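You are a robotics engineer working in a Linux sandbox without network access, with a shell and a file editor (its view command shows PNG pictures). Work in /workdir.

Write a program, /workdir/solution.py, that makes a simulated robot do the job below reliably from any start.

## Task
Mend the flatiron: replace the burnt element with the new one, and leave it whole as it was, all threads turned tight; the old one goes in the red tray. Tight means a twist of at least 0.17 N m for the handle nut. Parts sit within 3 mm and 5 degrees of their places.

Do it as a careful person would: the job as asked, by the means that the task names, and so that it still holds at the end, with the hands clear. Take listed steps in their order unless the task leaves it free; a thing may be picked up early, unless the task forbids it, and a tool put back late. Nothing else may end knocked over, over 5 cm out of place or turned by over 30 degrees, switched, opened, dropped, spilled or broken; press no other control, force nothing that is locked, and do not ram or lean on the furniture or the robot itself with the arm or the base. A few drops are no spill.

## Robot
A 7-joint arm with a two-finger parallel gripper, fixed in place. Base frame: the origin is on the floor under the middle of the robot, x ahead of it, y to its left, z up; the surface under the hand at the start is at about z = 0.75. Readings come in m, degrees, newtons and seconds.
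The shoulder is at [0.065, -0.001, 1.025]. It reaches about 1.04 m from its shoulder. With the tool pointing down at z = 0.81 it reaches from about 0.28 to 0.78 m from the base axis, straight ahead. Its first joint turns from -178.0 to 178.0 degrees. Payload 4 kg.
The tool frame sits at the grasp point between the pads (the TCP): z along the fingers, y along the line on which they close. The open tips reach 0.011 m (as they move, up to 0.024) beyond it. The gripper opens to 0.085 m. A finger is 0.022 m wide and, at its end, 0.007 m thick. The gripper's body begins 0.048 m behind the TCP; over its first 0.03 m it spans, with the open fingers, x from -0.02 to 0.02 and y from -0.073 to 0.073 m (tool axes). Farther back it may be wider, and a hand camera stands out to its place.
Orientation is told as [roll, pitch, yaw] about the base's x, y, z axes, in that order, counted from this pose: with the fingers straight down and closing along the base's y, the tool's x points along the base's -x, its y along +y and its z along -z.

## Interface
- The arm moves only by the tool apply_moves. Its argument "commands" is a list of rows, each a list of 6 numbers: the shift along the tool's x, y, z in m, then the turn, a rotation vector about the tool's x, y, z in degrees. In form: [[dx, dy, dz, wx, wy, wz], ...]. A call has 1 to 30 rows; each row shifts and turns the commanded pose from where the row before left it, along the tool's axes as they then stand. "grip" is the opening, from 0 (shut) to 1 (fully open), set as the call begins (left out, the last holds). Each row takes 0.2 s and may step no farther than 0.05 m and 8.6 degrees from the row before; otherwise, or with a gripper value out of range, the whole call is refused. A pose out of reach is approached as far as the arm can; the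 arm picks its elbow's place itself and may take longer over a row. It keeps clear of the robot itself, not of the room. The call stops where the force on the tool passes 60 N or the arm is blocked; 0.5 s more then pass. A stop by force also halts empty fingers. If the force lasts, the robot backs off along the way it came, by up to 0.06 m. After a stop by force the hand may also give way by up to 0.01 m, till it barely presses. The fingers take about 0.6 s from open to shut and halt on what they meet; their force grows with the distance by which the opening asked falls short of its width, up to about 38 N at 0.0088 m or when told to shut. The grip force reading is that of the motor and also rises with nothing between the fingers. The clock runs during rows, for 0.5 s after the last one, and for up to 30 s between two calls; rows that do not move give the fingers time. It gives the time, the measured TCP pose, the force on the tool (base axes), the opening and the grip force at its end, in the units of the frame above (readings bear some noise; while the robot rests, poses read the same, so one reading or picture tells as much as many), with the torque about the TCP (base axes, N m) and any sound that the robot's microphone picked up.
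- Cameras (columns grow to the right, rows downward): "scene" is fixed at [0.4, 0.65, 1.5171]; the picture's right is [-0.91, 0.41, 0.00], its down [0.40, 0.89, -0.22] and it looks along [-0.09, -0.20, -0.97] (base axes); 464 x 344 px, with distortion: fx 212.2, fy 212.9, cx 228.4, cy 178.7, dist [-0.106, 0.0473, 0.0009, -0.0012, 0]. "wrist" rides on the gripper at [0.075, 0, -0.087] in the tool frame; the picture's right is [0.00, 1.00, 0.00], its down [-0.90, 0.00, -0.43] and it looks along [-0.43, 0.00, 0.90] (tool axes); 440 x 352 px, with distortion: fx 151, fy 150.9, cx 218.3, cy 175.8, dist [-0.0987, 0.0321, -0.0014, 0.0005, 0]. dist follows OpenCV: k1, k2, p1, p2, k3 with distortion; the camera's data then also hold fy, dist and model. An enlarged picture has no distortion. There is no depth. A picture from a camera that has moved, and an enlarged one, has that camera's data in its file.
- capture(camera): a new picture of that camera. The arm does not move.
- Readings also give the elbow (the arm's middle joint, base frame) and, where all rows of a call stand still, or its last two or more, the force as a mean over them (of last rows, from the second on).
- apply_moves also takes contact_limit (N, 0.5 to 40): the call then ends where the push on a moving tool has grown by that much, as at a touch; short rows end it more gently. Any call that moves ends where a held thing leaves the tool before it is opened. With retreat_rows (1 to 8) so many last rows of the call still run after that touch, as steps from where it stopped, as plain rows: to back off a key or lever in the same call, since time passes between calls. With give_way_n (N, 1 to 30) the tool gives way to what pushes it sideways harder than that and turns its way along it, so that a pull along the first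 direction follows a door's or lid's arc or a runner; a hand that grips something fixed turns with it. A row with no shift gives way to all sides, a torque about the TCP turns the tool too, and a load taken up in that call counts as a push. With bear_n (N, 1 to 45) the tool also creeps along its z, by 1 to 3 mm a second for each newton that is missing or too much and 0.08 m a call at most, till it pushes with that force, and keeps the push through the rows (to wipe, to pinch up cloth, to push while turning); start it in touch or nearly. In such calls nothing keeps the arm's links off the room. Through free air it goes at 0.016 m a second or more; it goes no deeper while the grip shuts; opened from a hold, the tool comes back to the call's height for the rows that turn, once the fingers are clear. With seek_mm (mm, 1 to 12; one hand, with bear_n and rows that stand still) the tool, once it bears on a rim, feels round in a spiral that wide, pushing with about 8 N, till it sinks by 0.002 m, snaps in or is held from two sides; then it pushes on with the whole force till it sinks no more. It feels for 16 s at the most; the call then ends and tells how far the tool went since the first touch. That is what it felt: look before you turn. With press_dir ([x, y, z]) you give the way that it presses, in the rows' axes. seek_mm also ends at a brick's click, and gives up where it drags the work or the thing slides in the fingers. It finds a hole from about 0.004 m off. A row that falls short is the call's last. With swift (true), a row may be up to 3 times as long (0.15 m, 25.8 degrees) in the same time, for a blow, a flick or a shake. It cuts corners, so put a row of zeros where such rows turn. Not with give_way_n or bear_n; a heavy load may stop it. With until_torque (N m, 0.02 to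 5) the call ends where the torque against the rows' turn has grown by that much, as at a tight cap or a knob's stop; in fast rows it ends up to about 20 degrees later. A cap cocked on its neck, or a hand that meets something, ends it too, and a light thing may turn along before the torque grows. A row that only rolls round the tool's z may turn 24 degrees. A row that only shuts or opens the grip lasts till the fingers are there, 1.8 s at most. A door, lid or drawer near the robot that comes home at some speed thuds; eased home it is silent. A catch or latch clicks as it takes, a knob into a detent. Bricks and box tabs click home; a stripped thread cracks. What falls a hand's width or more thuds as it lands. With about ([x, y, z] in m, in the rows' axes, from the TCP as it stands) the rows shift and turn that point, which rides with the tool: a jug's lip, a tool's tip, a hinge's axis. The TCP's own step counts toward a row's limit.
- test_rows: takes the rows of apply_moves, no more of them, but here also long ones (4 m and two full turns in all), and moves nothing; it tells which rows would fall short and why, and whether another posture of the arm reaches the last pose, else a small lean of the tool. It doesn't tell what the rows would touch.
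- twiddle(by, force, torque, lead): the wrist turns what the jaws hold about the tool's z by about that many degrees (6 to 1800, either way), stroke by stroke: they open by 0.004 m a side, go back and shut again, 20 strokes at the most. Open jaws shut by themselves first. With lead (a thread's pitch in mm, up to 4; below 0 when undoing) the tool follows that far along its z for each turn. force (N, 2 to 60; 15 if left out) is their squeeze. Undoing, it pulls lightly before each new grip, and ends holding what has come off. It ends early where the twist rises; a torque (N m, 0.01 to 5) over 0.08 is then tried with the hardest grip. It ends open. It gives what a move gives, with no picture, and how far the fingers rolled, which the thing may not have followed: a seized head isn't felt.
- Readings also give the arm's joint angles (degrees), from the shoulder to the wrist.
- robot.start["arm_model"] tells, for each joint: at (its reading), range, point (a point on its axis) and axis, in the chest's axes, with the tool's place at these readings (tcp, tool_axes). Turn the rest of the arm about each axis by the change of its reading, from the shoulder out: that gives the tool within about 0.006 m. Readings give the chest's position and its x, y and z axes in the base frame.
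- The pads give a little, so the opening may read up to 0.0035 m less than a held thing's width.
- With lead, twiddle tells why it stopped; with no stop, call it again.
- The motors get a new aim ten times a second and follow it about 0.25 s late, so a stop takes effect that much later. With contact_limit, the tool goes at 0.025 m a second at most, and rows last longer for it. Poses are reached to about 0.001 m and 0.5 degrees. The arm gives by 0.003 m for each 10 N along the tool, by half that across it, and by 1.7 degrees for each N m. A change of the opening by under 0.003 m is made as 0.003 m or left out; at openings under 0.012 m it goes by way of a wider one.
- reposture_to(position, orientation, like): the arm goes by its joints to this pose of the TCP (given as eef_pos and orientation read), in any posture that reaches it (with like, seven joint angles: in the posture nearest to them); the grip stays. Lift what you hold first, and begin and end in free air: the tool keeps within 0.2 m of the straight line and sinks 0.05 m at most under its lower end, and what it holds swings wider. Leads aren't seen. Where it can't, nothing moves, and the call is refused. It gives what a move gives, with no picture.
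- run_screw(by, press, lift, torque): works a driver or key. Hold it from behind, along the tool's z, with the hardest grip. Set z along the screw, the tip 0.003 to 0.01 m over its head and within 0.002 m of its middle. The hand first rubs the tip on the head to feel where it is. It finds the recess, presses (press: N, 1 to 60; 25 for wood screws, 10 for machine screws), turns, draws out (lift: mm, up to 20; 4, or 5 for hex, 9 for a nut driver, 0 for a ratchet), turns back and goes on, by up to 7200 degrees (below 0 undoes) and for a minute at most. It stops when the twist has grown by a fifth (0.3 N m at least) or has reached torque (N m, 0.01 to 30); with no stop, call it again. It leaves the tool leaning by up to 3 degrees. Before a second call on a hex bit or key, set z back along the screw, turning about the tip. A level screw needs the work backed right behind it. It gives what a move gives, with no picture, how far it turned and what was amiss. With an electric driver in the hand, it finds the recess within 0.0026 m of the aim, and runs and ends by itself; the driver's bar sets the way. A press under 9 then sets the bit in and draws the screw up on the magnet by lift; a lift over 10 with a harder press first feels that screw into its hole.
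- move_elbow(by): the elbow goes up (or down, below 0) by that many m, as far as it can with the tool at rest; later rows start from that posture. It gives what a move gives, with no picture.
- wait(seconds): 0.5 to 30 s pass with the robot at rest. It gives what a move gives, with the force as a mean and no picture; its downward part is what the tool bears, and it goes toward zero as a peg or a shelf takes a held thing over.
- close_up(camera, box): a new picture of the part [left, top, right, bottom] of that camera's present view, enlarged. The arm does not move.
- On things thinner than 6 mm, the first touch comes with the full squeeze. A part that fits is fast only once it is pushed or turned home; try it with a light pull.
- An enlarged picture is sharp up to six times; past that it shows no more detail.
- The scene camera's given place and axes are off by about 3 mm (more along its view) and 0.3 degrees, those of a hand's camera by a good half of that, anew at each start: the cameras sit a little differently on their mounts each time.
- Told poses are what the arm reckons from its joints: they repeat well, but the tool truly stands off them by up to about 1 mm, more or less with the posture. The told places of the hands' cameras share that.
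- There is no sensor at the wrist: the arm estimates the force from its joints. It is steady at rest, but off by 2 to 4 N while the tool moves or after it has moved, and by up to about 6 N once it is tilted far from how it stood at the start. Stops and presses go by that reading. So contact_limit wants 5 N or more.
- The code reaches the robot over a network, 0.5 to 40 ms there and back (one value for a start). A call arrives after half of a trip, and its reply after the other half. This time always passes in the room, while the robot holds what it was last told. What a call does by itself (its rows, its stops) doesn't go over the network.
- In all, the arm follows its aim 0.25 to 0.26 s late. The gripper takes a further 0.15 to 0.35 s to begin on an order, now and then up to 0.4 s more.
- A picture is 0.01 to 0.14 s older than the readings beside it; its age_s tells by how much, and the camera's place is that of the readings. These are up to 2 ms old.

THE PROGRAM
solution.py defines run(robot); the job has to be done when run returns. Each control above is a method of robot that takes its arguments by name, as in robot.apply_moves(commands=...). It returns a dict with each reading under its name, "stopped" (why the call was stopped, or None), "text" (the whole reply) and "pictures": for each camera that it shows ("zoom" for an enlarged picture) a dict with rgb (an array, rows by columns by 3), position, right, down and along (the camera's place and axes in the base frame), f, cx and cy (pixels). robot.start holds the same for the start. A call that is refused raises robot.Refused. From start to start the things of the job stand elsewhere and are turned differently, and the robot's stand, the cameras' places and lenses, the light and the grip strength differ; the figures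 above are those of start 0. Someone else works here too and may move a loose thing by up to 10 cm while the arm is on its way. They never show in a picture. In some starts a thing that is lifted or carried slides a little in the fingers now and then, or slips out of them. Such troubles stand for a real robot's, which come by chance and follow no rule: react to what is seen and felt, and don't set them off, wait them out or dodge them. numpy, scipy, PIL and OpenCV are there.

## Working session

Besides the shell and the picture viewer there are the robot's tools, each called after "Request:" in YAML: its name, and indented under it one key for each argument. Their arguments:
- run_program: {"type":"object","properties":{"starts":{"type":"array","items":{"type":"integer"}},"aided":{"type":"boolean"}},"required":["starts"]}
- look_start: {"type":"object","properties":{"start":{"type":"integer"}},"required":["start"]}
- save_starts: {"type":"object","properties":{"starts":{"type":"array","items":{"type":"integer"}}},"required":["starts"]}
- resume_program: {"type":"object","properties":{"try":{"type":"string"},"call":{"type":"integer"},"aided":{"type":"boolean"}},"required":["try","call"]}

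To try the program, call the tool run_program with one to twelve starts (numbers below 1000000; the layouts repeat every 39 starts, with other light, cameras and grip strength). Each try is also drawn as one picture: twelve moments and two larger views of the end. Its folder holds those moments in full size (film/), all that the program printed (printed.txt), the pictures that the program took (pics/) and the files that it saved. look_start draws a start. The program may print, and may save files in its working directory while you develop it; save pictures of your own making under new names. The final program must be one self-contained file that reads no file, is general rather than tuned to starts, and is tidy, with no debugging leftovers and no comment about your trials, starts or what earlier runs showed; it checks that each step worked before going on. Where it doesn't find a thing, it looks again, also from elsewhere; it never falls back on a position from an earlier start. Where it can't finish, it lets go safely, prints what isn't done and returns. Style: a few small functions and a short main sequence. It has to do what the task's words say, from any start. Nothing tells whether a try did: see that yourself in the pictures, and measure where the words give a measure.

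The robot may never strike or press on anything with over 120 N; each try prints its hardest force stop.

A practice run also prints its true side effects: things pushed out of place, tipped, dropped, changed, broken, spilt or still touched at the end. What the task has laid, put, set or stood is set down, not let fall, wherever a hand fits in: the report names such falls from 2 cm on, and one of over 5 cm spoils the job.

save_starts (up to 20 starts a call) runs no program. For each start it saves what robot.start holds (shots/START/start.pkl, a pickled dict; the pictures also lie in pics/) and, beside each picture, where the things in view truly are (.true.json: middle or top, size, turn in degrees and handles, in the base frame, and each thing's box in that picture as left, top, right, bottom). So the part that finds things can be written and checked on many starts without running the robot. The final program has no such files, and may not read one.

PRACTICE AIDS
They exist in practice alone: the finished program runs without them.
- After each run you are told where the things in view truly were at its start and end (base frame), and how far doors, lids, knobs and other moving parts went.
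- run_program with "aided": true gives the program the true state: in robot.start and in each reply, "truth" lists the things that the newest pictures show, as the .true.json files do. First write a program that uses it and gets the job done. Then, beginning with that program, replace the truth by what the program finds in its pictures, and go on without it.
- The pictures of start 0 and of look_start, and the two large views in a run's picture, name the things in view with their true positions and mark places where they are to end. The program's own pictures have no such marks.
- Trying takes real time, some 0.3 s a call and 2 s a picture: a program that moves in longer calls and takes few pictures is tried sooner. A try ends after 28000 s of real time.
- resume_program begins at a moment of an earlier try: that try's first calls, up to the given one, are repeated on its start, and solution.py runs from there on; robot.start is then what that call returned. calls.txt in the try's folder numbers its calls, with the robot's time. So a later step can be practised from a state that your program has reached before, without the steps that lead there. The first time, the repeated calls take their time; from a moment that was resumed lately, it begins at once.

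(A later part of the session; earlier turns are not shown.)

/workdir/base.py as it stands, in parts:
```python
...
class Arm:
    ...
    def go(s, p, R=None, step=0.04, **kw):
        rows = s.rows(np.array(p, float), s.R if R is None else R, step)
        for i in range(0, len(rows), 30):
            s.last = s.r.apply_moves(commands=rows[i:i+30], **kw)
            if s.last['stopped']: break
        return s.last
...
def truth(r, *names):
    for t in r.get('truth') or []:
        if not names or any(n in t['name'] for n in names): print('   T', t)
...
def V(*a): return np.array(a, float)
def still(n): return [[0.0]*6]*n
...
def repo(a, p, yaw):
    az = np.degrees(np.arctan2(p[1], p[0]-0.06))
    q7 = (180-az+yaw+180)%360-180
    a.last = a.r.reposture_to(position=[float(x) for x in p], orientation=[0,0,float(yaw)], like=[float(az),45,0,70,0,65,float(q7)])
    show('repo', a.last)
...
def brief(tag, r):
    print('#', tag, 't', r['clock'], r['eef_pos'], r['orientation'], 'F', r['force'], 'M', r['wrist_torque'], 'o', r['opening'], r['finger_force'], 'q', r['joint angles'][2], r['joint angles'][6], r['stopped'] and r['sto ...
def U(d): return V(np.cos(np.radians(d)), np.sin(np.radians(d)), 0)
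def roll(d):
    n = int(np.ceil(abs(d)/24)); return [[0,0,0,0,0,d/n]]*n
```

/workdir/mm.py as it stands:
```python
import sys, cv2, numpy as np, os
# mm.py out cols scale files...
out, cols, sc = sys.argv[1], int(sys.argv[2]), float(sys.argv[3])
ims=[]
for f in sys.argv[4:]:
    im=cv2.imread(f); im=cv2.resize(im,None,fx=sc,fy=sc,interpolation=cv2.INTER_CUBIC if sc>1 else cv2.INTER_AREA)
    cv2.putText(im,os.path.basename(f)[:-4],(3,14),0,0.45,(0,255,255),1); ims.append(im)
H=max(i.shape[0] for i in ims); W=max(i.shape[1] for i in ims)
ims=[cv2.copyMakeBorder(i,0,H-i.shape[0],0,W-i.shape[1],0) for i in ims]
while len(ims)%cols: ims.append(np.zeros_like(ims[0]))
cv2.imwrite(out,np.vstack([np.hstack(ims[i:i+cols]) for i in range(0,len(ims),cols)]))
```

Request:
resume_program:
  try: "runs/010_start12"
  call: 158
  aided: true

```text
start 12: the program ran to its end; ended at 707 s after 54 calls; force stops 0; side effects: none; picture: runs/011_start12/film.png
truly, at the start (base frame, m): iron soleplate middle [0.429, 0.438, 0.799], turned -173.0 degrees; iron hood middle [0.429, 0.438, 0.782], turned -173.0 degrees; iron handle middle [0.44, 0.439, 0.814], turned -173.0 degrees; new element middle [0.309, 0.558, 0.76], turned 50.0 degrees; handle nut middle [0.485, 0.444, 0.846], turned -173.0 degrees; handle nut middle [0.394, 0.434, 0.846], turned -173.0 degrees; red tray top [0.531, 0.231, 0.754], turned 123.0 degrees; leaflet middle [0.114, 0.791, 0.874], turned -43.0 degrees
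truly, at the end (base frame, m): iron soleplate middle [0.429, 0.438, 0.799], turned -174.0 degrees; iron hood middle [0.429, 0.437, 0.782], turned -173.0 degrees; iron handle middle [0.439, 0.439, 0.814], turned -174.0 degrees; handle nut middle [0.33, 0.33, 0.757], turned -175.0 degrees; handle nut middle [0.369, 0.289, 0.757], turned -175.0 degrees; burnt element middle [0.532, 0.231, 0.764], turned -147.0 degrees; red tray top [0.531, 0.231, 0.754], turned 123.0 degrees; red tray middle [0.531, 0.231, 0.764], turned -57.0 degrees; upturned basket middle [0.441, 0.787, 0.786], turned 150.0 degrees; air filter middle [0.649, 0.759, 0.816], turned -116.0 degrees; jerrycan middle [0.791, 0.67, 0.815], turned -118.0 degrees
, 'foot_top_z': [0.761, 0.803]}
   T {'name': 'iron handle', 'centre': [0.439, 0.438, 0.876], 'size': [0.12, 0.024, 0.05], 'yaw': -174.0, 'tilt': 0, 'foot_top_z': [0.851, 0.902]}
   T {'name': 'new element', 'centre': [0.433, 0.438, 0.77], 'size': [0.168, 0.082, 0.02], 'yaw': -174.0, 'tilt': 0, 'foot_top_z': [0.76, 0.78]}
# in t 705.2 [0.4401, 0.4397, 0.8483] [0.1, 0.0, -173.6] F [1.1, -0.7, -0.1] M [0.26, 0.02, -0.05] o 0.024 42.7 q -20.5 -54.5 stopped in row 4: the force on the tool changed by as much a 
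# open t 706.4 [0.4398, 0.4395, 0.8479] [0.0, 0.1, -173.6] F [0.4, -1.1, -0.8] M [0.2, 0.14, -0.06] o 0.0432 0.0 q -20.5 -54.6 None 
   T {'name': 'iron soleplate', 'centre': [0.429, 0.438, 0.799], 'size': [0.2, 0.104, 0.098], 'yaw': -174.0, 'tilt': 0, 'foot_top_z': [0.75, 0.847]}
   T {'name': 'pressure plate', 'centre': [0.428, 0.437, 0.775], 'size': [0.14, 0.076, 0.022], 'yaw': -174.0, 'tilt': 0, 'foot_top_z': [0.764, 0.786]}
   T {'name': 'iron hood', 'centre': [0.429, 0.437, 0.782], 'size': [0.197, 0.102, 0.042], 'yaw': -173.0, 'tilt': 0, 'foot_top_z': [0.761, 0.803]}
   T {'name': 'iron handle', 'centre': [0.439, 0.439, 0.814], 'size': [0.12, 0.024, 0.05], 'yaw': -174.0, 'tilt': 0, 'foot_top_z': [0.789, 0.839]}
   T {'name': 'new element', 'centre': [0.433, 0.438, 0.77], 'size': [0.168, 0.082, 0.02], 'yaw': -174.0, 'tilt': 0, 'foot_top_z': [0.76, 0.78]}
   T {'name': 'handle nut', 'centre': [0.33, 0.33, 0.757], 'size': [0.025, 0.025, 0.014], 'yaw': -175.0, 'tilt': 0, 'foot_top_z': [0.75, 0.764]}
   T {'name': 'handle nut', 'centre': [0.369, 0.289, 0.757], 'size': [0.025, 0.025, 0.014], 'yaw': -175.0, 'tilt': 0, 'foot_top_z': [0.75, 0.764]}
   T {'name': 'burnt element', 'centre': [0.532, 0.231, 0.764], 'size': [0.168, 0.082, 0.02], 'yaw': -147.0, 'tilt': 0, 'foot_top_z': [0.754, 0.774]}
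   T {'name': 'red tray', 'top': [0.531, 0.231, 0.754], 'size': [0.12, 0.21], 'yaw': 123.0}
   T {'name': 'red tray', 'centre': [0.531, 0.231, 0.764], 'size': [0.13, 0.22, 0.028], 'yaw': -57.0, 'tilt': 0, 'foot_top_z': [0.75, 0.778]}
   T {'name': 'upturned basket', 'centre': [0.441, 0.787, 0.786], 'size': [0.215, 0.15, 0.063], 'yaw': 150.0, 'tilt': 2, 'foot_top_z': [0.75, 0.822]}
   T {'name': 'air filter', 'centre': [0.649, 0.759, 0.816], 'size': [0.397, 0.136, 0.136], 'yaw': -116.0, 'tilt': 13, 'foot_top_z': [0.734, 0.898]}
   T {'name': 'jerrycan', 'centre': [0.791, 0.67, 0.815], 'size': [0.326, 0.19, 0.13], 'yaw': -118.0, 'tilt': 0, 'foot_top_z': [0.75, 0.88]}
```

```bash
cd /workdir; D=$(ls -d runs/* | tail -1); P=$D/pics; python3 mm.py view/a.png 4 0.85 $(ls $P/*zoom.png | tail -n +2); grep '^# ' $D/printed.txt; tail -1 $D/calls.txt
```

```text
# grip t 632.0 [0.2587, 0.4972, 0.7808] [-0.2, -0.1, -129.9] F [0.7, -0.8, 0.6] M [0.24, 0.16, -0.03] o 0.0259 42.9 q -0.9 -18.4 None 
# over t 638.0 [0.5123, 0.4465, 0.8843] [0.1, -0.5, 5.5] F [0.2, -0.7, -1.4] M [0.14, 0.04, -0.03] o 0.0259 43.0 q -32.7 126.6 None 
# in t 642.7 [0.5117, 0.4469, 0.7912] [0.1, -0.2, 5.5] F [0.4, -0.8, 1.0] M [0.06, 0.17, -0.01] o 0.0259 43.1 q -30.9 124.3 stopped in row 5: the force on the tool changed by as much a 
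# open t 643.8 [0.5117, 0.4469, 0.7912] [0.1, -0.2, 5.5] F [0.7, -0.7, 0.5] M [0.1, 0.15, -0.02] o 0.0473 0.1 q -30.9 124.3 None 
# grip t 659.8 [0.4496, 0.5755, 0.7835] [0.0, 0.2, 134.9] F [-0.5, -2.7, 0.4] M [0.25, 0.09, -0.05] o 0.014 42.4 q 11.7 -97.0 None 
# over t 663.8 [0.4395, 0.4393, 0.8848] [0.0, 0.1, -174.0] F [0.7, -0.9, -4.1] M [0.14, 0.08, -0.15] o 0.014 42.6 q 1.3 -42.5 None 
# in t 668.2 [0.4394, 0.4392, 0.7973] [0.0, 0.2, -174.0] F [-0.6, 0.1, -1.9] M [0.02, -0.02, -0.01] o 0.014 42.2 q 1.2 -42.4 stopped in row 5: the force on the tool changed by as much a 
# open t 669.3 [0.4395, 0.4392, 0.7976] [-0.1, 0.2, -174.0] F [-0.1, -0.2, 0.1] M [0.05, 0.02, -0.03] o 0.0343 0.0 q 1.2 -42.4 None 
# grip t 677.5 [0.1199, 0.5453, 0.8041] [0.0, -0.1, 134.6] F [-0.4, -0.2, 0.1] M [0.1, -0.01, -0.12] o 0.04 42.3 q 10.5 -121.5 None 
# over t 681.8 [0.4402, 0.4386, 0.9075] [-0.1, -0.1, -173.7] F [0.1, -2.1, -1.4] M [0.4, 0.17, -0.08] o 0.04 42.4 q 0.0 -42.5 None 
# in t 686.5 [0.4396, 0.4391, 0.8149] [-0.1, -0.1, -173.2] F [0.1, -0.8, -1.6] M [0.23, 0.12, -0.04] o 0.04 42.9 q -0.1 -42.2 stopped in row 5: the force on the tool changed by as much a 
# open t 687.7 [0.4397, 0.4392, 0.8152] [-0.1, -0.1, -173.2] F [0.1, -1.0, 0.7] M [0.26, 0.11, -0.04] o 0.0599 0.1 q -0.1 -42.2 None 
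# grip t 697.6 [0.2302, 0.3997, 0.8091] [-0.1, 0.0, 137.1] F [0.2, 0.0, -0.1] M [-0.02, 0.09, -0.12] o 0.024 43.3 q -9.7 -118.3 None 
# over t 701.7 [0.4398, 0.4392, 0.9105] [0.1, -0.2, -173.6] F [-0.3, 0.7, -1.6] M [-0.06, -0.01, 0.02] o 0.024 43.1 q -20.8 -52.8 None 
# in t 705.2 [0.4401, 0.4397, 0.8483] [0.1, 0.0, -173.6] F [1.1, -0.7, -0.1] M [0.26, 0.02, -0.05] o 0.024 42.7 q -20.5 -54.5 stopped in row 4: the force on the tool changed by as much a 
# open t 706.4 [0.4398, 0.4395, 0.8479] [0.0, 0.1, -173.6] F [0.4, -1.1, -0.8] M [0.2, 0.14, -0.06] o 0.0432 0.0 q -20.5 -54.6 None 
212 707.3 s capture
```

View /workdir/view/a.png

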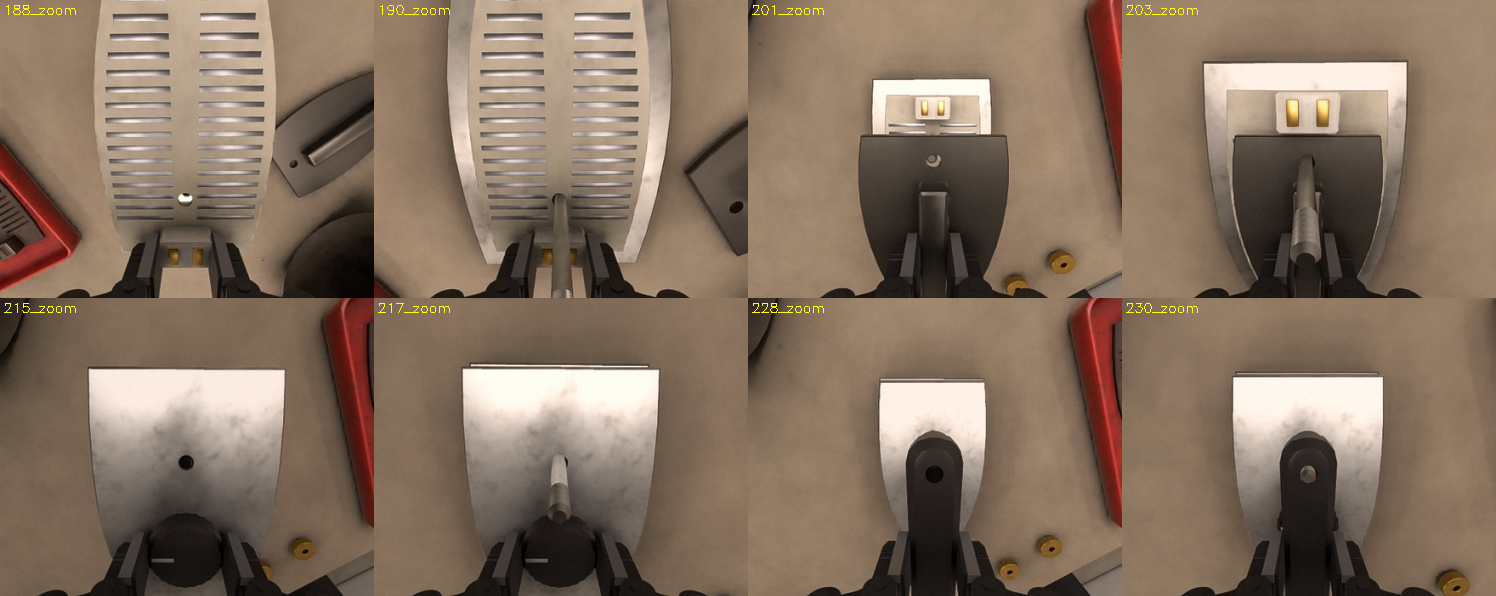

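```bash
cd /workdir; cat base.py > solution.py; cat >> solution.py <<'E'
Z=[165,140,275,228]
def run(robot):
    a = Arm(robot)
    c = V(0.4395,0.439,0)
    s = c - 0.046*U(-173.7)
    az = np.degrees(np.arctan2(s[1], s[0]-0.06))
    y0 = az-180+150
    a.go([0.33,0.33,0.9], grip=0.5)
    repo(a, [0.33,0.33,0.88], y0)
    a.go([0.33,0.33,0.80]); a.go([0.33,0.33,0.777], step=0.01)
    a.last = robot.apply_moves(commands=still(1), grip=0); brief('grip', a.last)
    a.go([0.33,0.33,0.89]); a.go([s[0],s[1],0.89]); a.go([s[0],s[1],0.88]); brief('over', a.last)
    a.go([s[0],s[1],0.86], step=0.005, contact_limit=5); brief('on', a.last)
    truth(robot.close_up(camera='wrist', box=Z), 'nut')
    for k in range(9):
        a.last = robot.apply_moves(commands=roll(290), until_torque=0.25); brief('turn', a.last)
        stop = a.last['stopped']
        a.last = robot.apply_moves(commands=still(1), grip=0.42); brief('open', a.last)
        if k in (0,1,4) or stop: print([ (t['centre'],t['yaw'],t['tilt'],t['foot_top_z']) for t in robot.close_up(camera='wrist', box=Z)['truth'] if t['name'] in ('handle nut','iron soleplate')])
        if stop: break
        a.last = robot.apply_moves(commands=roll(-290)); brief('back', a.last)
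        a.last = robot.apply_moves(commands=[[0,0,0.0008,0,0,0]], grip=0.42)
        a.last = robot.apply_moves(commands=still(1), grip=0); brief('shut', a.last)
E
```

```text
(no output)
```

Request:
resume_program:
  try: "runs/011_start12"
  call: 212
  aided: true

```text
start 12: the program ran to its end; ended at 829 s after 51 calls; force stops 0; side effects: none; picture: runs/012_start12/film.png
truly, at the start (base frame, m): iron soleplate middle [0.429, 0.438, 0.799], turned -173.0 degrees; iron hood middle [0.429, 0.438, 0.782], turned -173.0 degrees; iron handle middle [0.44, 0.439, 0.814], turned -173.0 degrees; new element middle [0.309, 0.558, 0.76], turned 50.0 degrees; handle nut middle [0.485, 0.444, 0.846], turned -173.0 degrees; handle nut middle [0.394, 0.434, 0.846], turned -173.0 degrees; red tray top [0.531, 0.231, 0.754], turned 123.0 degrees; leaflet middle [0.114, 0.791, 0.874], turned -43.0 degrees
truly, at the end (base frame, m): iron soleplate middle [0.429, 0.437, 0.799], turned -174.0 degrees; iron hood middle [0.429, 0.437, 0.782], turned -174.0 degrees; iron handle middle [0.439, 0.438, 0.814], turned -174.0 degrees; handle nut middle [0.486, 0.443, 0.846], turned 163.0 degrees; handle nut middle [0.369, 0.289, 0.757], turned -175.0 degrees; burnt element middle [0.532, 0.231, 0.764], turned -147.0 degrees; red tray top [0.531, 0.231, 0.754], turned 123.0 degrees; red tray middle [0.531, 0.231, 0.764], turned -57.0 degrees; upturned basket middle [0.441, 0.787, 0.786], turned 150.0 degrees; air filter middle [0.649, 0.759, 0.816], turned -116.0 degrees; jerrycan middle [0.791, 0.67, 0.815], turned -118.0 degrees
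 
# back t 782.6 [0.4851, 0.4441, 0.8705] [0.3, -0.1, 16.4] F [-0.7, -0.8, -1.9] M [0.1, -0.07, -0.11] o 0.0365 0.1 q -62.2 121.9 None 
# shut t 784.4 [0.4854, 0.4439, 0.8691] [0.3, -0.1, 16.2] F [-0.3, 0.5, -0.9] M [0.09, -0.02, -0.08] o 0.0248 43.3 q -61.9 121.7 None 
# turn t 789.2 [0.4855, 0.4435, 0.8679] [0.0, -0.3, 86.3] F [1.5, 0.2, -0.6] M [0.01, 0.01, -0.07] o 0.0248 42.8 q 68.4 -108.9 None 
# open t 790.1 [0.485, 0.4441, 0.87] [0.0, -0.4, 86.3] F [-0.2, 0.4, -1.2] M [0.01, -0.07, -0.08] o 0.0356 0.0 q 68.3 -109.1 None 
[([0.429, 0.437, 0.799], -174.0, 0, [0.75, 0.847]), ([0.486, 0.443, 0.848], 173.0, 0, [0.841, 0.855]), ([0.369, 0.289, 0.757], -175.0, 0, [0.75, 0.764])]
# back t 795.0 [0.4852, 0.4436, 0.8693] [0.1, -0.2, 16.4] F [0.4, -0.8, -1.7] M [0.21, 0.1, -0.13] o 0.0356 0.1 q -61.8 121.9 None 
# shut t 796.9 [0.4852, 0.4439, 0.8684] [-0.1, -0.2, 16.3] F [0.2, -1.0, -1.4] M [0.06, 0.01, -0.16] o 0.0248 42.4 q -61.6 121.8 None 
# turn t 802.5 [0.4855, 0.4435, 0.8669] [0.0, -0.1, 86.2] F [0.0, 0.2, -1.6] M [-0.1, 0.01, -0.08] o 0.0248 42.9 q 68.2 -109.2 None 
# open t 803.6 [0.4851, 0.4443, 0.8695] [0.0, -0.2, 86.2] F [1.0, -0.5, -0.7] M [0.12, 0.16, -0.02] o 0.0356 0.1 q 68.2 -109.4 None 
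# back t 808.4 [0.4852, 0.4438, 0.8694] [0.1, -0.1, 16.4] F [-0.1, 0.0, -2.4] M [0.04, -0.08, -0.15] o 0.0356 0.0 q -62.1 121.8 None 
# shut t 810.2 [0.485, 0.4436, 0.8674] [0.1, -0.1, 16.2] F [0.5, 0.5, -1.1] M [0.09, -0.01, -0.12] o 0.0243 43.1 q -61.9 121.6 None 
# turn t 815.7 [0.4853, 0.4435, 0.8664] [0.1, -0.2, 86.1] F [0.9, -1.1, -0.6] M [0.09, -0.01, -0.1] o 0.0243 42.5 q 70.1 -108.5 None 
# open t 816.6 [0.4846, 0.4444, 0.8683] [0.1, -0.3, 86.1] F [0.1, -0.2, -1.0] M [0.12, 0.09, -0.11] o 0.0365 0.0 q 70.0 -108.7 None 
# back t 821.4 [0.4847, 0.4436, 0.8681] [0.1, -0.2, 16.4] F [-0.4, 0.7, -1.4] M [-0.08, 0.0, -0.06] o 0.0365 0.0 q -55.3 124.3 None 
# shut t 823.3 [0.4849, 0.4437, 0.8671] [0.1, -0.2, 16.1] F [-0.5, 0.5, -0.3] M [0.05, -0.05, -0.07] o 0.0248 42.8 q -55.1 124.0 None 
# turn t 827.5 [0.486, 0.4444, 0.8663] [-0.2, 0.3, -134.3] F [-0.1, -0.2, -1.2] M [0.09, -0.01, -0.07] o 0.0248 42.6 q 10.1 4.9 stopped in row 7: the torque grew by the amount asked; the c 
# open t 828.6 [0.486, 0.4443, 0.8663] [-0.2, 0.3, -134.2] F [-0.5, -0.6, -1.1] M [0.03, -0.06, 0.05] o 0.0356 0.0 q 10.0 4.9 None 
[([0.429, 0.437, 0.799], -174.0, 0, [0.75, 0.847]), ([0.486, 0.443, 0.846], 163.0, 0, [0.839, 0.853]), ([0.369, 0.289, 0.757], -175.0, 0, [0.75, 0.764])]
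```

```bash
cd /workdir; D=$(ls -d runs/* | tail -1); cut -c1-230 $D/printed.txt | head -32; tail -1 $D/calls.txt
```

```text
## repo | clock: 718.7 | eef_pos: [0.3304, 0.33, 0.8806] | orientation: [0.1, 0.0, 16.0] | force: [-0.2, -1.2, -1.8] | wrist_torque: [0.17, 0.05, -0.09] | opening: 0.0432 | finger_force: 0.1 | joint angles: [31.8, 30.1, -26.8, 103
# grip t 722.7 [0.3301, 0.329, 0.7777] [0.1, 0.0, 16.0] F [0.1, -0.7, 0.3] M [0.17, 0.02, -0.07] o 0.0243 42.4 q -21.3 122.9 None 
# over t 726.1 [0.486, 0.4439, 0.8804] [0.1, 0.0, 16.0] F [-0.7, -0.9, 0.5] M [0.14, 0.04, -0.09] o 0.0243 42.8 q -24.9 138.1 None 
# on t 727.3 [0.4852, 0.444, 0.873] [0.1, 0.0, 16.0] F [-0.2, 0.4, 0.9] M [0.0, 0.04, -0.12] o 0.0243 43.0 q -24.9 137.8 stopped in row 3: the force on the tool changed by as much a 
   T {'name': 'handle nut', 'centre': [0.486, 0.443, 0.852], 'size': [0.025, 0.025, 0.014], 'yaw': -176.0, 'tilt': 0, 'foot_top_z': [0.845, 0.859]}
   T {'name': 'handle nut', 'centre': [0.369, 0.289, 0.757], 'size': [0.025, 0.025, 0.014], 'yaw': -175.0, 'tilt': 0, 'foot_top_z': [0.75, 0.764]}
# turn t 733.2 [0.4856, 0.4438, 0.8719] [0.1, 0.1, 86.5] F [-1.1, -1.1, -3.8] M [0.05, -0.1, -0.05] o 0.0243 42.0 q 53.9 -114.7 None 
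# open t 734.3 [0.4854, 0.4438, 0.8734] [0.1, 0.1, 86.0] F [-0.3, -0.4, -1.3] M [0.11, 0.0, -0.12] o 0.0365 0.0 q 54.0 -115.2 None 
[([0.429, 0.437, 0.799], -174.0, 0, [0.75, 0.847]), ([0.486, 0.443, 0.851], -107.0, 0, [0.844, 0.858]), ([0.369, 0.289, 0.757], -175.0, 0, [0.75, 0.764])]
# back t 739.4 [0.4855, 0.444, 0.8734] [0.2, 0.0, 16.2] F [-0.4, -0.5, -1.8] M [0.11, -0.12, -0.15] o 0.0365 0.1 q -60.2 122.7 None 
# shut t 741.2 [0.4856, 0.4438, 0.8719] [0.1, 0.0, 16.1] F [-0.1, -1.6, -0.8] M [0.17, -0.05, -0.14] o 0.0248 42.9 q -60.0 122.5 None 
# turn t 748.9 [0.4855, 0.4437, 0.8706] [0.1, -0.1, 86.1] F [1.9, -1.0, -5.7] M [0.17, 0.2, -0.12] o 0.0248 43.0 q 59.6 -112.6 None 
# open t 751.2 [0.4856, 0.444, 0.8683] [0.1, -0.1, 86.2] F [-0.6, -0.4, -0.8] M [0.04, -0.07, -0.09] o 0.0356 0.1 q 59.4 -112.5 None 
[([0.429, 0.437, 0.799], -174.0, 0, [0.75, 0.847]), ([0.486, 0.443, 0.851], -37.0, 0, [0.844, 0.858]), ([0.369, 0.289, 0.757], -175.0, 0, [0.75, 0.764])]
# back t 756.2 [0.486, 0.4434, 0.8722] [0.1, -0.1, 16.4] F [-0.5, -0.7, -0.5] M [0.11, -0.09, -0.12] o 0.0356 0.0 q -68.8 119.8 None 
# shut t 758.0 [0.4848, 0.4438, 0.8712] [0.1, -0.2, 16.3] F [0.3, -0.7, -1.0] M [0.09, 0.02, -0.1] o 0.0248 43.0 q -68.6 119.5 None 
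# turn t 763.6 [0.4853, 0.4436, 0.8699] [0.0, 0.1, 86.3] F [-0.6, -0.6, -2.5] M [0.12, -0.18, -0.24] o 0.0248 42.4 q 68.1 -109.5 None 
# open t 765.3 [0.4855, 0.4441, 0.8713] [0.0, 0.1, 86.3] F [0.2, -0.6, -0.5] M [0.15, 0.12, -0.17] o 0.0356 0.1 q 68.1 -109.6 None 
# back t 770.1 [0.4852, 0.4441, 0.8711] [0.2, -0.1, 16.5] F [0.0, -0.1, -0.5] M [0.04, 0.08, -0.03] o 0.0356 0.1 q -61.9 122.1 None 
# shut t 771.9 [0.4851, 0.4436, 0.8709] [0.2, -0.1, 16.3] F [0.2, 0.9, -0.8] M [0.02, 0.09, -0.02] o 0.0243 42.9 q -61.7 121.9 None 
# turn t 776.7 [0.4855, 0.4437, 0.8695] [0.1, -0.1, 86.1] F [0.3, -0.8, -1.8] M [0.18, -0.18, -0.15] o 0.0243 43.3 q 68.3 -109.5 None 
# open t 777.8 [0.4856, 0.4438, 0.8707] [0.1, -0.1, 86.1] F [0.0, 0.0, -1.6] M [0.02, 0.03, -0.17] o 0.0365 0.0 q 68.2 -109.5 None 
# back t 782.6 [0.4851, 0.4441, 0.8705] [0.3, -0.1, 16.4] F [-0.7, -0.8, -1.9] M [0.1, -0.07, -0.11] o 0.0365 0.1 q -62.2 121.9 None 
# shut t 784.4 [0.4854, 0.4439, 0.8691] [0.3, -0.1, 16.2] F [-0.3, 0.5, -0.9] M [0.09, -0.02, -0.08] o 0.0248 43.3 q -61.9 121.7 None 
# turn t 789.2 [0.4855, 0.4435, 0.8679] [0.0, -0.3, 86.3] F [1.5, 0.2, -0.6] M [0.01, 0.01, -0.07] o 0.0248 42.8 q 68.4 -108.9 None 
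# open t 790.1 [0.485, 0.4441, 0.87] [0.0, -0.4, 86.3] F [-0.2, 0.4, -1.2] M [0.01, -0.07, -0.08] o 0.0356 0.0 q 68.3 -109.1 None 
[([0.429, 0.437, 0.799], -174.0, 0, [0.75, 0.847]), ([0.486, 0.443, 0.848], 173.0, 0, [0.841, 0.855]), ([0.369, 0.289, 0.757], -175.0, 0, [0.75, 0.764])]
# back t 795.0 [0.4852, 0.4436, 0.8693] [0.1, -0.2, 16.4] F [0.4, -0.8, -1.7] M [0.21, 0.1, -0.13] o 0.0356 0.1 q -61.8 121.9 None 
# shut t 796.9 [0.4852, 0.4439, 0.8684] [-0.1, -0.2, 16.3] F [0.2, -1.0, -1.4] M [0.06, 0.01, -0.16] o 0.0248 42.4 q -61.6 121.8 None 
# turn t 802.5 [0.4855, 0.4435, 0.8669] [0.0, -0.1, 86.2] F [0.0, 0.2, -1.6] M [-0.1, 0.01, -0.08] o 0.0248 42.9 q 68.2 -109.2 None 
# open t 803.6 [0.4851, 0.4443, 0.8695] [0.0, -0.2, 86.2] F [1.0, -0.5, -0.7] M [0.12, 0.16, -0.02] o 0.0356 0.1 q 68.2 -109.4 None 
# back t 808.4 [0.4852, 0.4438, 0.8694] [0.1, -0.1, 16.4] F [-0.1, 0.0, -2.4] M [0.04, -0.08, -0.15] o 0.0356 0.0 q -62.1 121.8 None 
263 828.6 s close_up
```

```bash
cd /workdir; cat > dev.py <<'E'
import json, numpy as np, cv2
def load(f):
    d = json.load(open(f[:-4]+'.json'))
    for k in ('position','right','down','along','dist'):
        if k in d: d[k]=np.array(d[k],float)
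    d['rgb']=cv2.imread(f)[...,::-1].copy(); return d
def project(pic, P):
    d = P - pic['position']
    z = d @ pic['along']; x = d @ pic['right'] / z; y = d @ pic['down'] / z
    if 'dist' in pic:
        k1,k2,p1,p2,k3 = pic['dist']; r2 = x*x+y*y; g = 1+r2*(k1+r2*(k2+r2*k3))
        x, y = x*g+2*p1*x*y+p2*(r2+2*x*x), y*g+p1*(r2+2*y*y)+2*p2*x*y
    return np.stack([pic['f']*x+pic['cx'], pic.get('fy',pic['f'])*y+pic['cy']],-1)
def rect(pic, c, yaw, z, s=0.00025, X=(-0.1,0.12), Y=(-0.06,0.06), grid=True):
    u,v=np.meshgrid(np.arange(*X,s),np.arange(Y[1],Y[0],-s)); a=np.radians(yaw)
    P=np.stack([c[0]+u*np.cos(a)-v*np.sin(a),c[1]+u*np.sin(a)+v*np.cos(a),0*u+z],-1)
    uv=project(pic,P).astype(np.float32)
    im=cv2.remap(pic['rgb'][...,::-1].copy(),uv[...,0],uv[...,1],cv2.INTER_CUBIC)
    if grid:
        for x in np.arange(X[0],X[1],0.01):
            for y in np.arange(Y[0],Y[1],0.01):
                p=(int(round((x-X[0])/s)),int(round((Y[1]-y)/s))); cv2.circle(im,p,2 if abs(x)<1e-6 or abs(y)<1e-6 else 1,(255,0,0),-1)
    return im
E
python3 - <<'E'
from dev import *
U=lambda d:np.array([np.cos(np.radians(d)),np.sin(np.radians(d))])
c=np.array([0.4395,0.439])
ims=[rect(load('runs/004_start12/pics/020_zoom.png'),np.array([0.309,0.558])-0.0055*U(50),50,0.7535),
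rect(load('runs/010_start12/pics/164_zoom.png'),c,-174,0.7605),
rect(load('runs/010_start12/pics/137_zoom.png'),(0.4495,0.575),135,0.756),
rect(load('runs/009_start12/pics/111_zoom.png'),(0.1198,0.5454),134.4,0.778),
rect(load('runs/008_start12/pics/081_zoom.png'),(0.2298,0.4005),137,0.80),
rect(load('runs/010_start12/pics/137_zoom.png'),(0.4495,0.575),135,0.772)]
cv2.imwrite('view/a.png',np.vstack([np.hstack(ims[i:i+2]) for i in (0,2,4)]))
E
```

```text
(no output)
```

View /workdir/view/a.png

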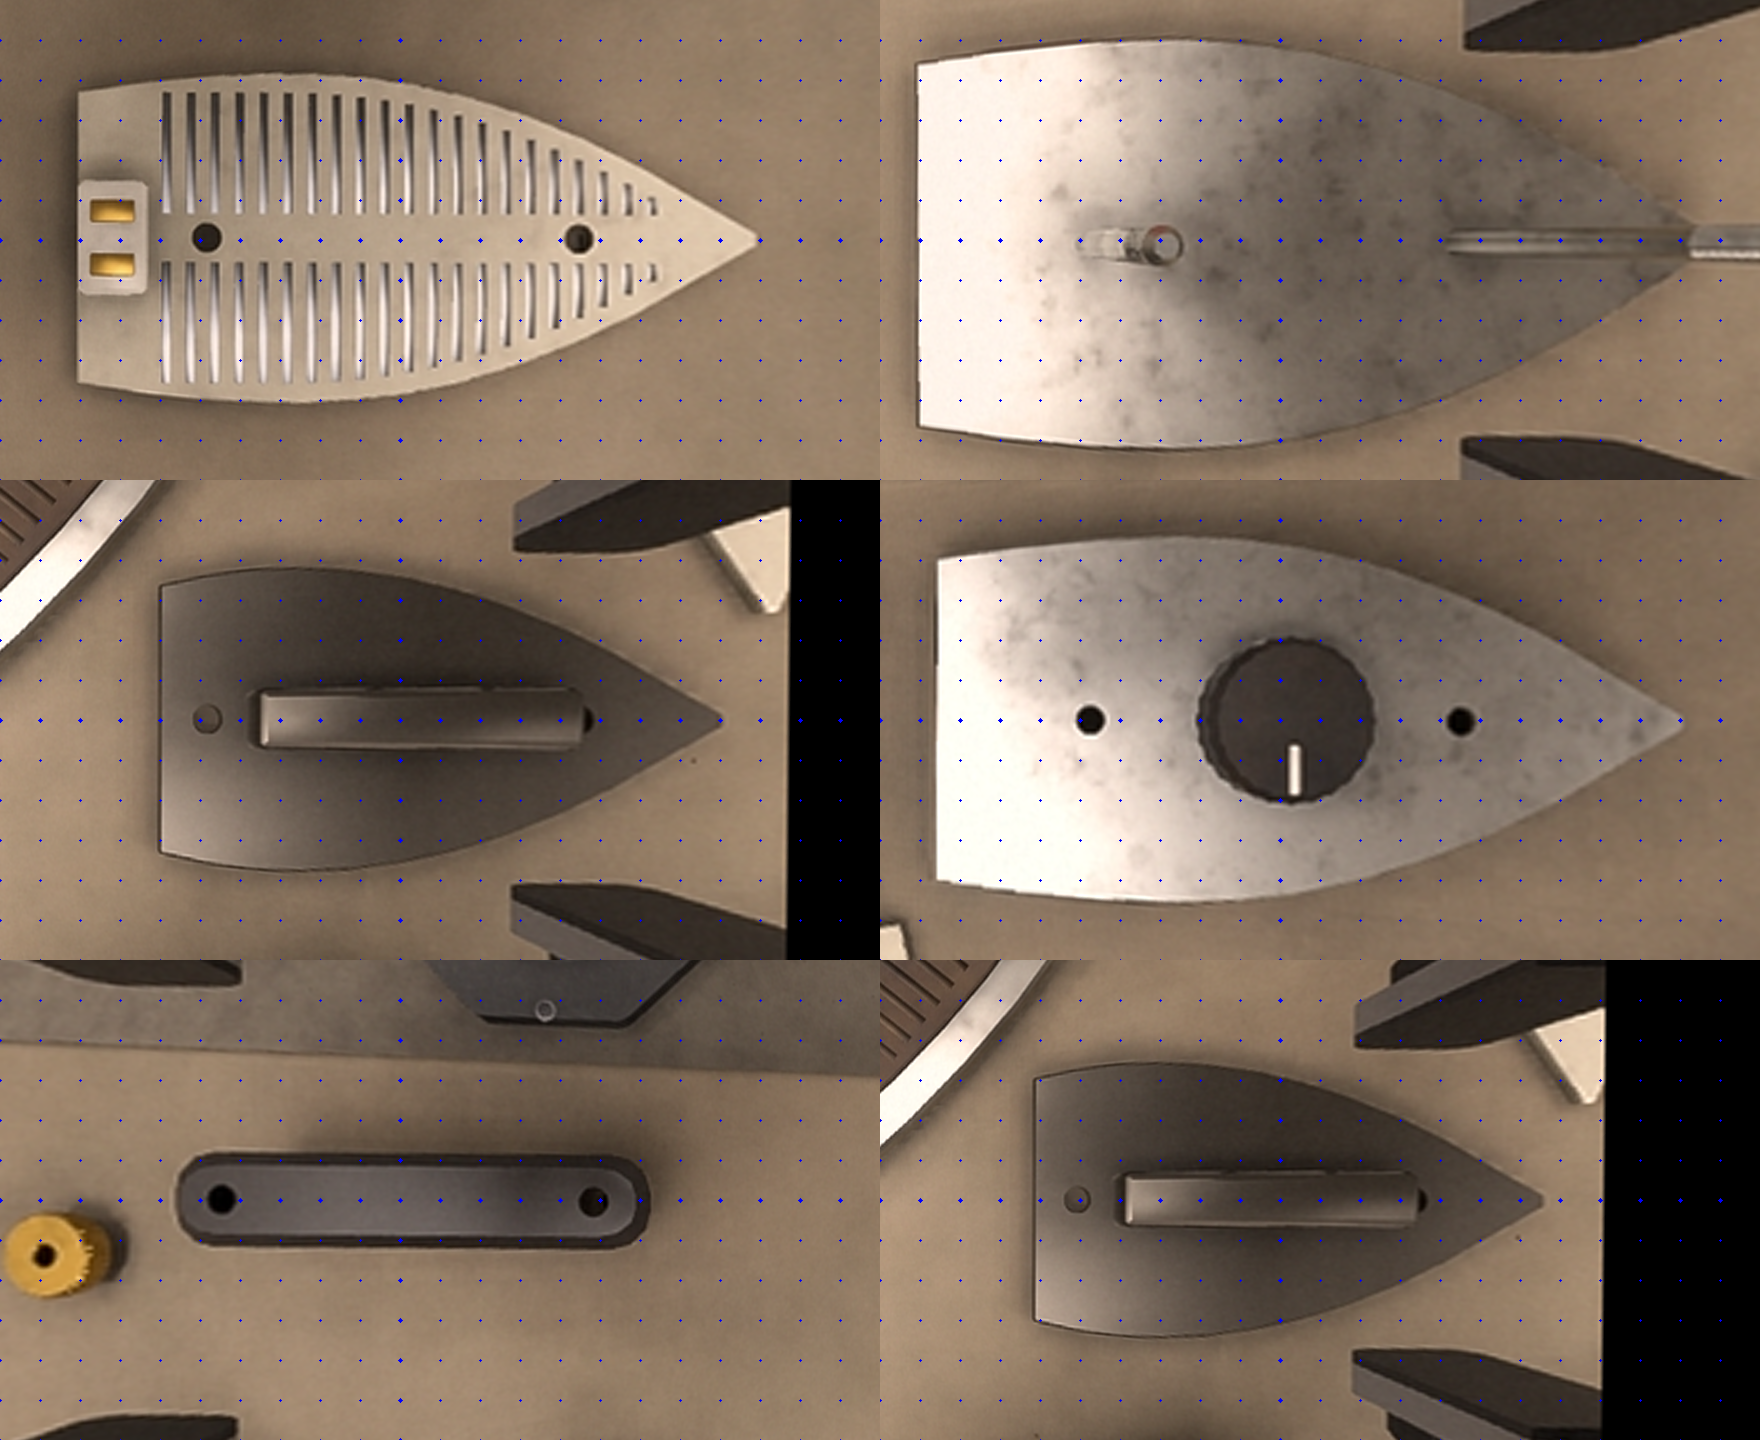

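```bash
cd /workdir; cat base.py > solution.py; cat >> solution.py <<'E'
Z=[165,140,275,228]
def tr(robot): print([ (t['centre'],t['yaw']) for t in robot.close_up(camera='wrist', box=Z)['truth'] if t['name'] in ('handle nut','iron soleplate')][:2])
def run(robot):
    a = Arm(robot)
    a.last = robot.apply_moves(commands=still(1), grip=0); brief('shut', a.last)
    a.last = robot.apply_moves(commands=roll(-40)); brief('undo', a.last)
    for k in range(16):
        a.last = robot.apply_moves(commands=[[0,0,0,0,0,5]]+still(2)); brief('step', a.last)
        if k in (7,10,13,15): tr(robot)
    print(a.last['text'])
    a.last = robot.apply_moves(commands=roll(-60)); brief('undo', a.last); tr(robot)
    a.last = robot.twiddle(by=200, force=30, torque=0.3, lead=1); print(a.last['text']); tr(robot)
E
```

```text
(no output)
```

Request:
resume_program:
  try: "runs/012_start12"
  call: 263
  aided: true

```text
start 12: the program ran to its end; ended at 862 s after 26 calls; force stops 0; side effects: none; picture: runs/013_start12/film.png
truly, at the start (base frame, m): iron soleplate middle [0.429, 0.438, 0.799], turned -173.0 degrees; iron hood middle [0.429, 0.438, 0.782], turned -173.0 degrees; iron handle middle [0.44, 0.439, 0.814], turned -173.0 degrees; new element middle [0.309, 0.558, 0.76], turned 50.0 degrees; handle nut middle [0.485, 0.444, 0.846], turned -173.0 degrees; handle nut middle [0.394, 0.434, 0.846], turned -173.0 degrees; red tray top [0.531, 0.231, 0.754], turned 123.0 degrees; leaflet middle [0.114, 0.791, 0.874], turned -43.0 degrees
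truly, at the end (base frame, m): iron soleplate middle [0.429, 0.437, 0.799], turned -174.0 degrees; iron hood middle [0.429, 0.438, 0.782], turned -174.0 degrees; iron handle middle [0.439, 0.439, 0.814], turned -174.0 degrees; handle nut middle [0.486, 0.443, 0.846], turned 59.0 degrees; handle nut middle [0.369, 0.289, 0.757], turned -175.0 degrees; burnt element middle [0.532, 0.231, 0.764], turned -147.0 degrees; red tray top [0.531, 0.231, 0.754], turned 123.0 degrees; red tray middle [0.531, 0.231, 0.764], turned -57.0 degrees; upturned basket middle [0.441, 0.787, 0.786], turned 150.0 degrees; air filter middle [0.649, 0.759, 0.816], turned -116.0 degrees; jerrycan middle [0.791, 0.67, 0.815], turned -118.0 degrees
6 None 
[([0.429, 0.437, 0.799], -174.0), ([0.486, 0.443, 0.846], 163.0)]
# step t 840.8 [0.486, 0.4447, 0.8665] [0.0, 0.2, -138.6] F [-0.1, -1.1, -2.1] M [0.19, -0.03, -0.04] o 0.0248 42.9 q -8.0 -8.7 None 
# step t 841.9 [0.486, 0.4447, 0.8665] [0.0, 0.1, -143.9] F [0.7, -1.1, -0.8] M [0.11, 0.07, -0.1] o 0.0248 43.0 q -6.8 -13.4 None 
# step t 843.1 [0.486, 0.4447, 0.8664] [0.0, 0.1, -148.6] F [0.2, -1.5, -1.9] M [0.27, 0.02, -0.11] o 0.0248 42.9 q -5.7 -17.5 None 
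[([0.429, 0.437, 0.799], -174.0), ([0.486, 0.443, 0.846], 148.0)]
# step t 844.2 [0.4861, 0.4446, 0.8664] [-0.1, 0.1, -153.8] F [-1.5, -0.6, -0.6] M [0.27, -0.2, -0.09] o 0.0248 42.7 q -4.5 -22.1 None 
# step t 845.3 [0.4861, 0.4446, 0.8664] [0.0, 0.1, -158.8] F [0.2, 0.1, -1.6] M [0.04, 0.07, -0.05] o 0.0248 43.3 q -3.3 -26.5 None 
# step t 846.4 [0.4861, 0.4445, 0.8664] [0.0, 0.1, -163.6] F [-0.9, -0.3, -1.1] M [0.09, -0.06, -0.07] o 0.0248 42.8 q -2.2 -30.8 None 
[([0.429, 0.437, 0.799], -174.0), ([0.486, 0.443, 0.846], 133.0)]
# step t 847.6 [0.4861, 0.4445, 0.8664] [0.0, 0.1, -168.7] F [0.7, 0.0, 0.1] M [0.1, 0.06, -0.04] o 0.0248 42.9 q -1.0 -35.3 None 
# step t 848.7 [0.4861, 0.4444, 0.8664] [0.0, 0.1, -173.8] F [-0.6, 0.3, -1.5] M [-0.11, -0.11, 0.01] o 0.0248 43.1 q 0.2 -39.7 None 
[([0.429, 0.437, 0.799], -174.0), ([0.486, 0.443, 0.846], 123.0)]
clock: 848.7
eef_pos: [0.4861, 0.4444, 0.8664]
orientation: [0.0, 0.1, -173.8]
force: [-0.6, 0.3, -1.5]
mean force: [-0.53, -0.18, -1.27]
wrist_torque: [-0.11, -0.11, 0.01]
opening: 0.0248
finger_force: 43.1
joint angles: [46.2, 50.3, 0.2, 61.7, -0.2, 67.9, -39.7]
elbow: [0.2881, 0.2302, 1.2941]
joints allow a turn about the tool's z of: [160.0, -240.0]
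chest position: [0.0, 0.0002, 1.0248]
chest axes: [[1.0, 0.0, 0.0], [0.0, 1.0, 0.0], [0.0, 0.0, 1.0]]
# undo t 850.0 [0.4855, 0.4438, 0.8667] [0.2, 0.0, -113.8] F [-2.6, -2.4, -1.0] M [-0.14, -0.18, -0.2] o 0.0243 42.7 q -42.5 -0.6 None 
[([0.429, 0.437, 0.799], -174.0), ([0.486, 0.443, 0.846], 172.0)]
clock: 861.9
eef_pos: [0.4857, 0.4441, 0.8661]
orientation: [0.5, -0.5, 46.1]
force: [-0.5, -0.1, -1.3]
mean force: [-0.49, -0.05, -1.21]
wrist_torque: [0.04, -0.07, -0.02]
opening: 0.0365
finger_force: 0.1
joint angles: [57.2, 51.2, 25.2, 63.2, -21.3, 69.3, -167.0]
elbow: [0.2442, 0.2741, 1.2872]
chest position: [0.0, 0.0002, 1.0248]
chest axes: [[1.0, 0.0, 0.0], [0.0, 1.0, 0.0], [0.0, 0.0, 1.0]]
fingers rolled: 200.0
strokes: 2
[([0.429, 0.437, 0.799], -174.0), ([0.486, 0.443, 0.846], 59.0)]
```

```bash
cd /workdir; D=$(ls -d runs/* | tail -1); cut -c1-150 $D/printed.txt | head -19
```

```text
# shut t 829.8 [0.4859, 0.4448, 0.8665] [-0.2, 0.3, -134.2] F [-0.5, -0.5, -1.1] M [0.02, -0.07, 0.04] o 0.0248 42.7 q 10.0 4.9 None 
# undo t 830.8 [0.4856, 0.4449, 0.8667] [0.1, 0.3, -94.0] F [-1.9, -0.3, -1.0] M [-0.07, -0.31, -0.06] o 0.0248 42.6 q -18.5 30.7 None 
# step t 831.9 [0.4856, 0.4449, 0.8667] [0.1, 0.3, -98.8] F [-1.2, 0.5, -1.4] M [-0.07, -0.19, -0.04] o 0.0248 43.0 q -17.3 26.5 None 
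# step t 833.0 [0.4856, 0.4449, 0.8666] [0.1, 0.3, -104.0] F [-0.6, -2.1, -1.6] M [0.3, -0.07, -0.04] o 0.0248 43.6 q -16.1 21.9 None 
# step t 834.1 [0.4857, 0.4449, 0.8666] [0.1, 0.2, -108.9] F [-1.0, -0.1, -1.2] M [0.08, -0.21, -0.05] o 0.0248 42.4 q -14.9 17.5 None 
# step t 835.2 [0.4857, 0.4449, 0.8666] [0.1, 0.2, -113.9] F [-0.3, -1.0, -1.2] M [0.21, -0.14, -0.06] o 0.0248 42.8 q -13.7 13.1 None 
# step t 836.3 [0.4858, 0.4449, 0.8666] [0.1, 0.2, -119.1] F [-0.4, 0.2, -0.6] M [0.02, -0.13, -0.05] o 0.0248 42.9 q -12.5 8.5 None 
# step t 837.5 [0.4858, 0.4449, 0.8666] [0.1, 0.2, -123.7] F [-0.5, 0.0, -1.1] M [0.06, -0.08, -0.01] o 0.0248 42.8 q -11.4 4.4 None 
# step t 838.6 [0.4859, 0.4448, 0.8665] [0.0, 0.2, -128.8] F [-0.4, -0.7, -0.6] M [-0.04, -0.27, -0.06] o 0.0248 43.0 q -10.3 0.0 None 
# step t 839.7 [0.4859, 0.4448, 0.8665] [0.0, 0.2, -134.0] F [0.2, -0.8, -2.2] M [0.18, 0.06, -0.09] o 0.0248 43.1 q -9.1 -4.6 None 
[([0.429, 0.437, 0.799], -174.0), ([0.486, 0.443, 0.846], 163.0)]
# step t 840.8 [0.486, 0.4447, 0.8665] [0.0, 0.2, -138.6] F [-0.1, -1.1, -2.1] M [0.19, -0.03, -0.04] o 0.0248 42.9 q -8.0 -8.7 None 
# step t 841.9 [0.486, 0.4447, 0.8665] [0.0, 0.1, -143.9] F [0.7, -1.1, -0.8] M [0.11, 0.07, -0.1] o 0.0248 43.0 q -6.8 -13.4 None 
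# step t 843.1 [0.486, 0.4447, 0.8664] [0.0, 0.1, -148.6] F [0.2, -1.5, -1.9] M [0.27, 0.02, -0.11] o 0.0248 42.9 q -5.7 -17.5 None 
[([0.429, 0.437, 0.799], -174.0), ([0.486, 0.443, 0.846], 148.0)]
# step t 844.2 [0.4861, 0.4446, 0.8664] [-0.1, 0.1, -153.8] F [-1.5, -0.6, -0.6] M [0.27, -0.2, -0.09] o 0.0248 42.7 q -4.5 -22.1 None 
# step t 845.3 [0.4861, 0.4446, 0.8664] [0.0, 0.1, -158.8] F [0.2, 0.1, -1.6] M [0.04, 0.07, -0.05] o 0.0248 43.3 q -3.3 -26.5 None 
# step t 846.4 [0.4861, 0.4445, 0.8664] [0.0, 0.1, -163.6] F [-0.9, -0.3, -1.1] M [0.09, -0.06, -0.07] o 0.0248 42.8 q -2.2 -30.8 None 
[([0.429, 0.437, 0.799], -174.0), ([0.486, 0.443, 0.846], 133.0)]
```

```bash
cd /workdir; cat base.py > solution.py; cat >> solution.py <<'E'
Z=[165,140,275,228]
def tr(robot): return [t['yaw'] for t in robot.close_up(camera='wrist', box=Z)['truth'] if t['name'] in ('handle nut','iron soleplate')][:2]
def run(robot):
    a = Arm(robot)
    a.last = robot.apply_moves(commands=roll(-100))
    a.last = robot.apply_moves(commands=still(1), grip=0); brief('shut', a.last)
    for k in range(20):
        a.last = robot.apply_moves(commands=[[0,0,0,0,0,10]])
        m=[a.last['wrist_torque'][2]]+[robot.wait(seconds=0.5)['wrist_torque'][2] for i in range(2)]
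        print(k, a.last['orientation'], m, a.last['force'], a.last['opening'], tr(robot))
    for k in range(8):
        a.last = robot.apply_moves(commands=[[0,0,0,0,0,-10]])
        m=[a.last['wrist_torque'][2]]+[robot.wait(seconds=0.5)['wrist_torque'][2] for i in range(2)]
        print(k, a.last['orientation'], m, a.last['force'], a.last['opening'], tr(robot))
    a.last = robot.twiddle(by=400, force=30, torque=0.3, lead=1); print(a.last['text']); print(tr(robot))
E
```

```text
(no output)
```

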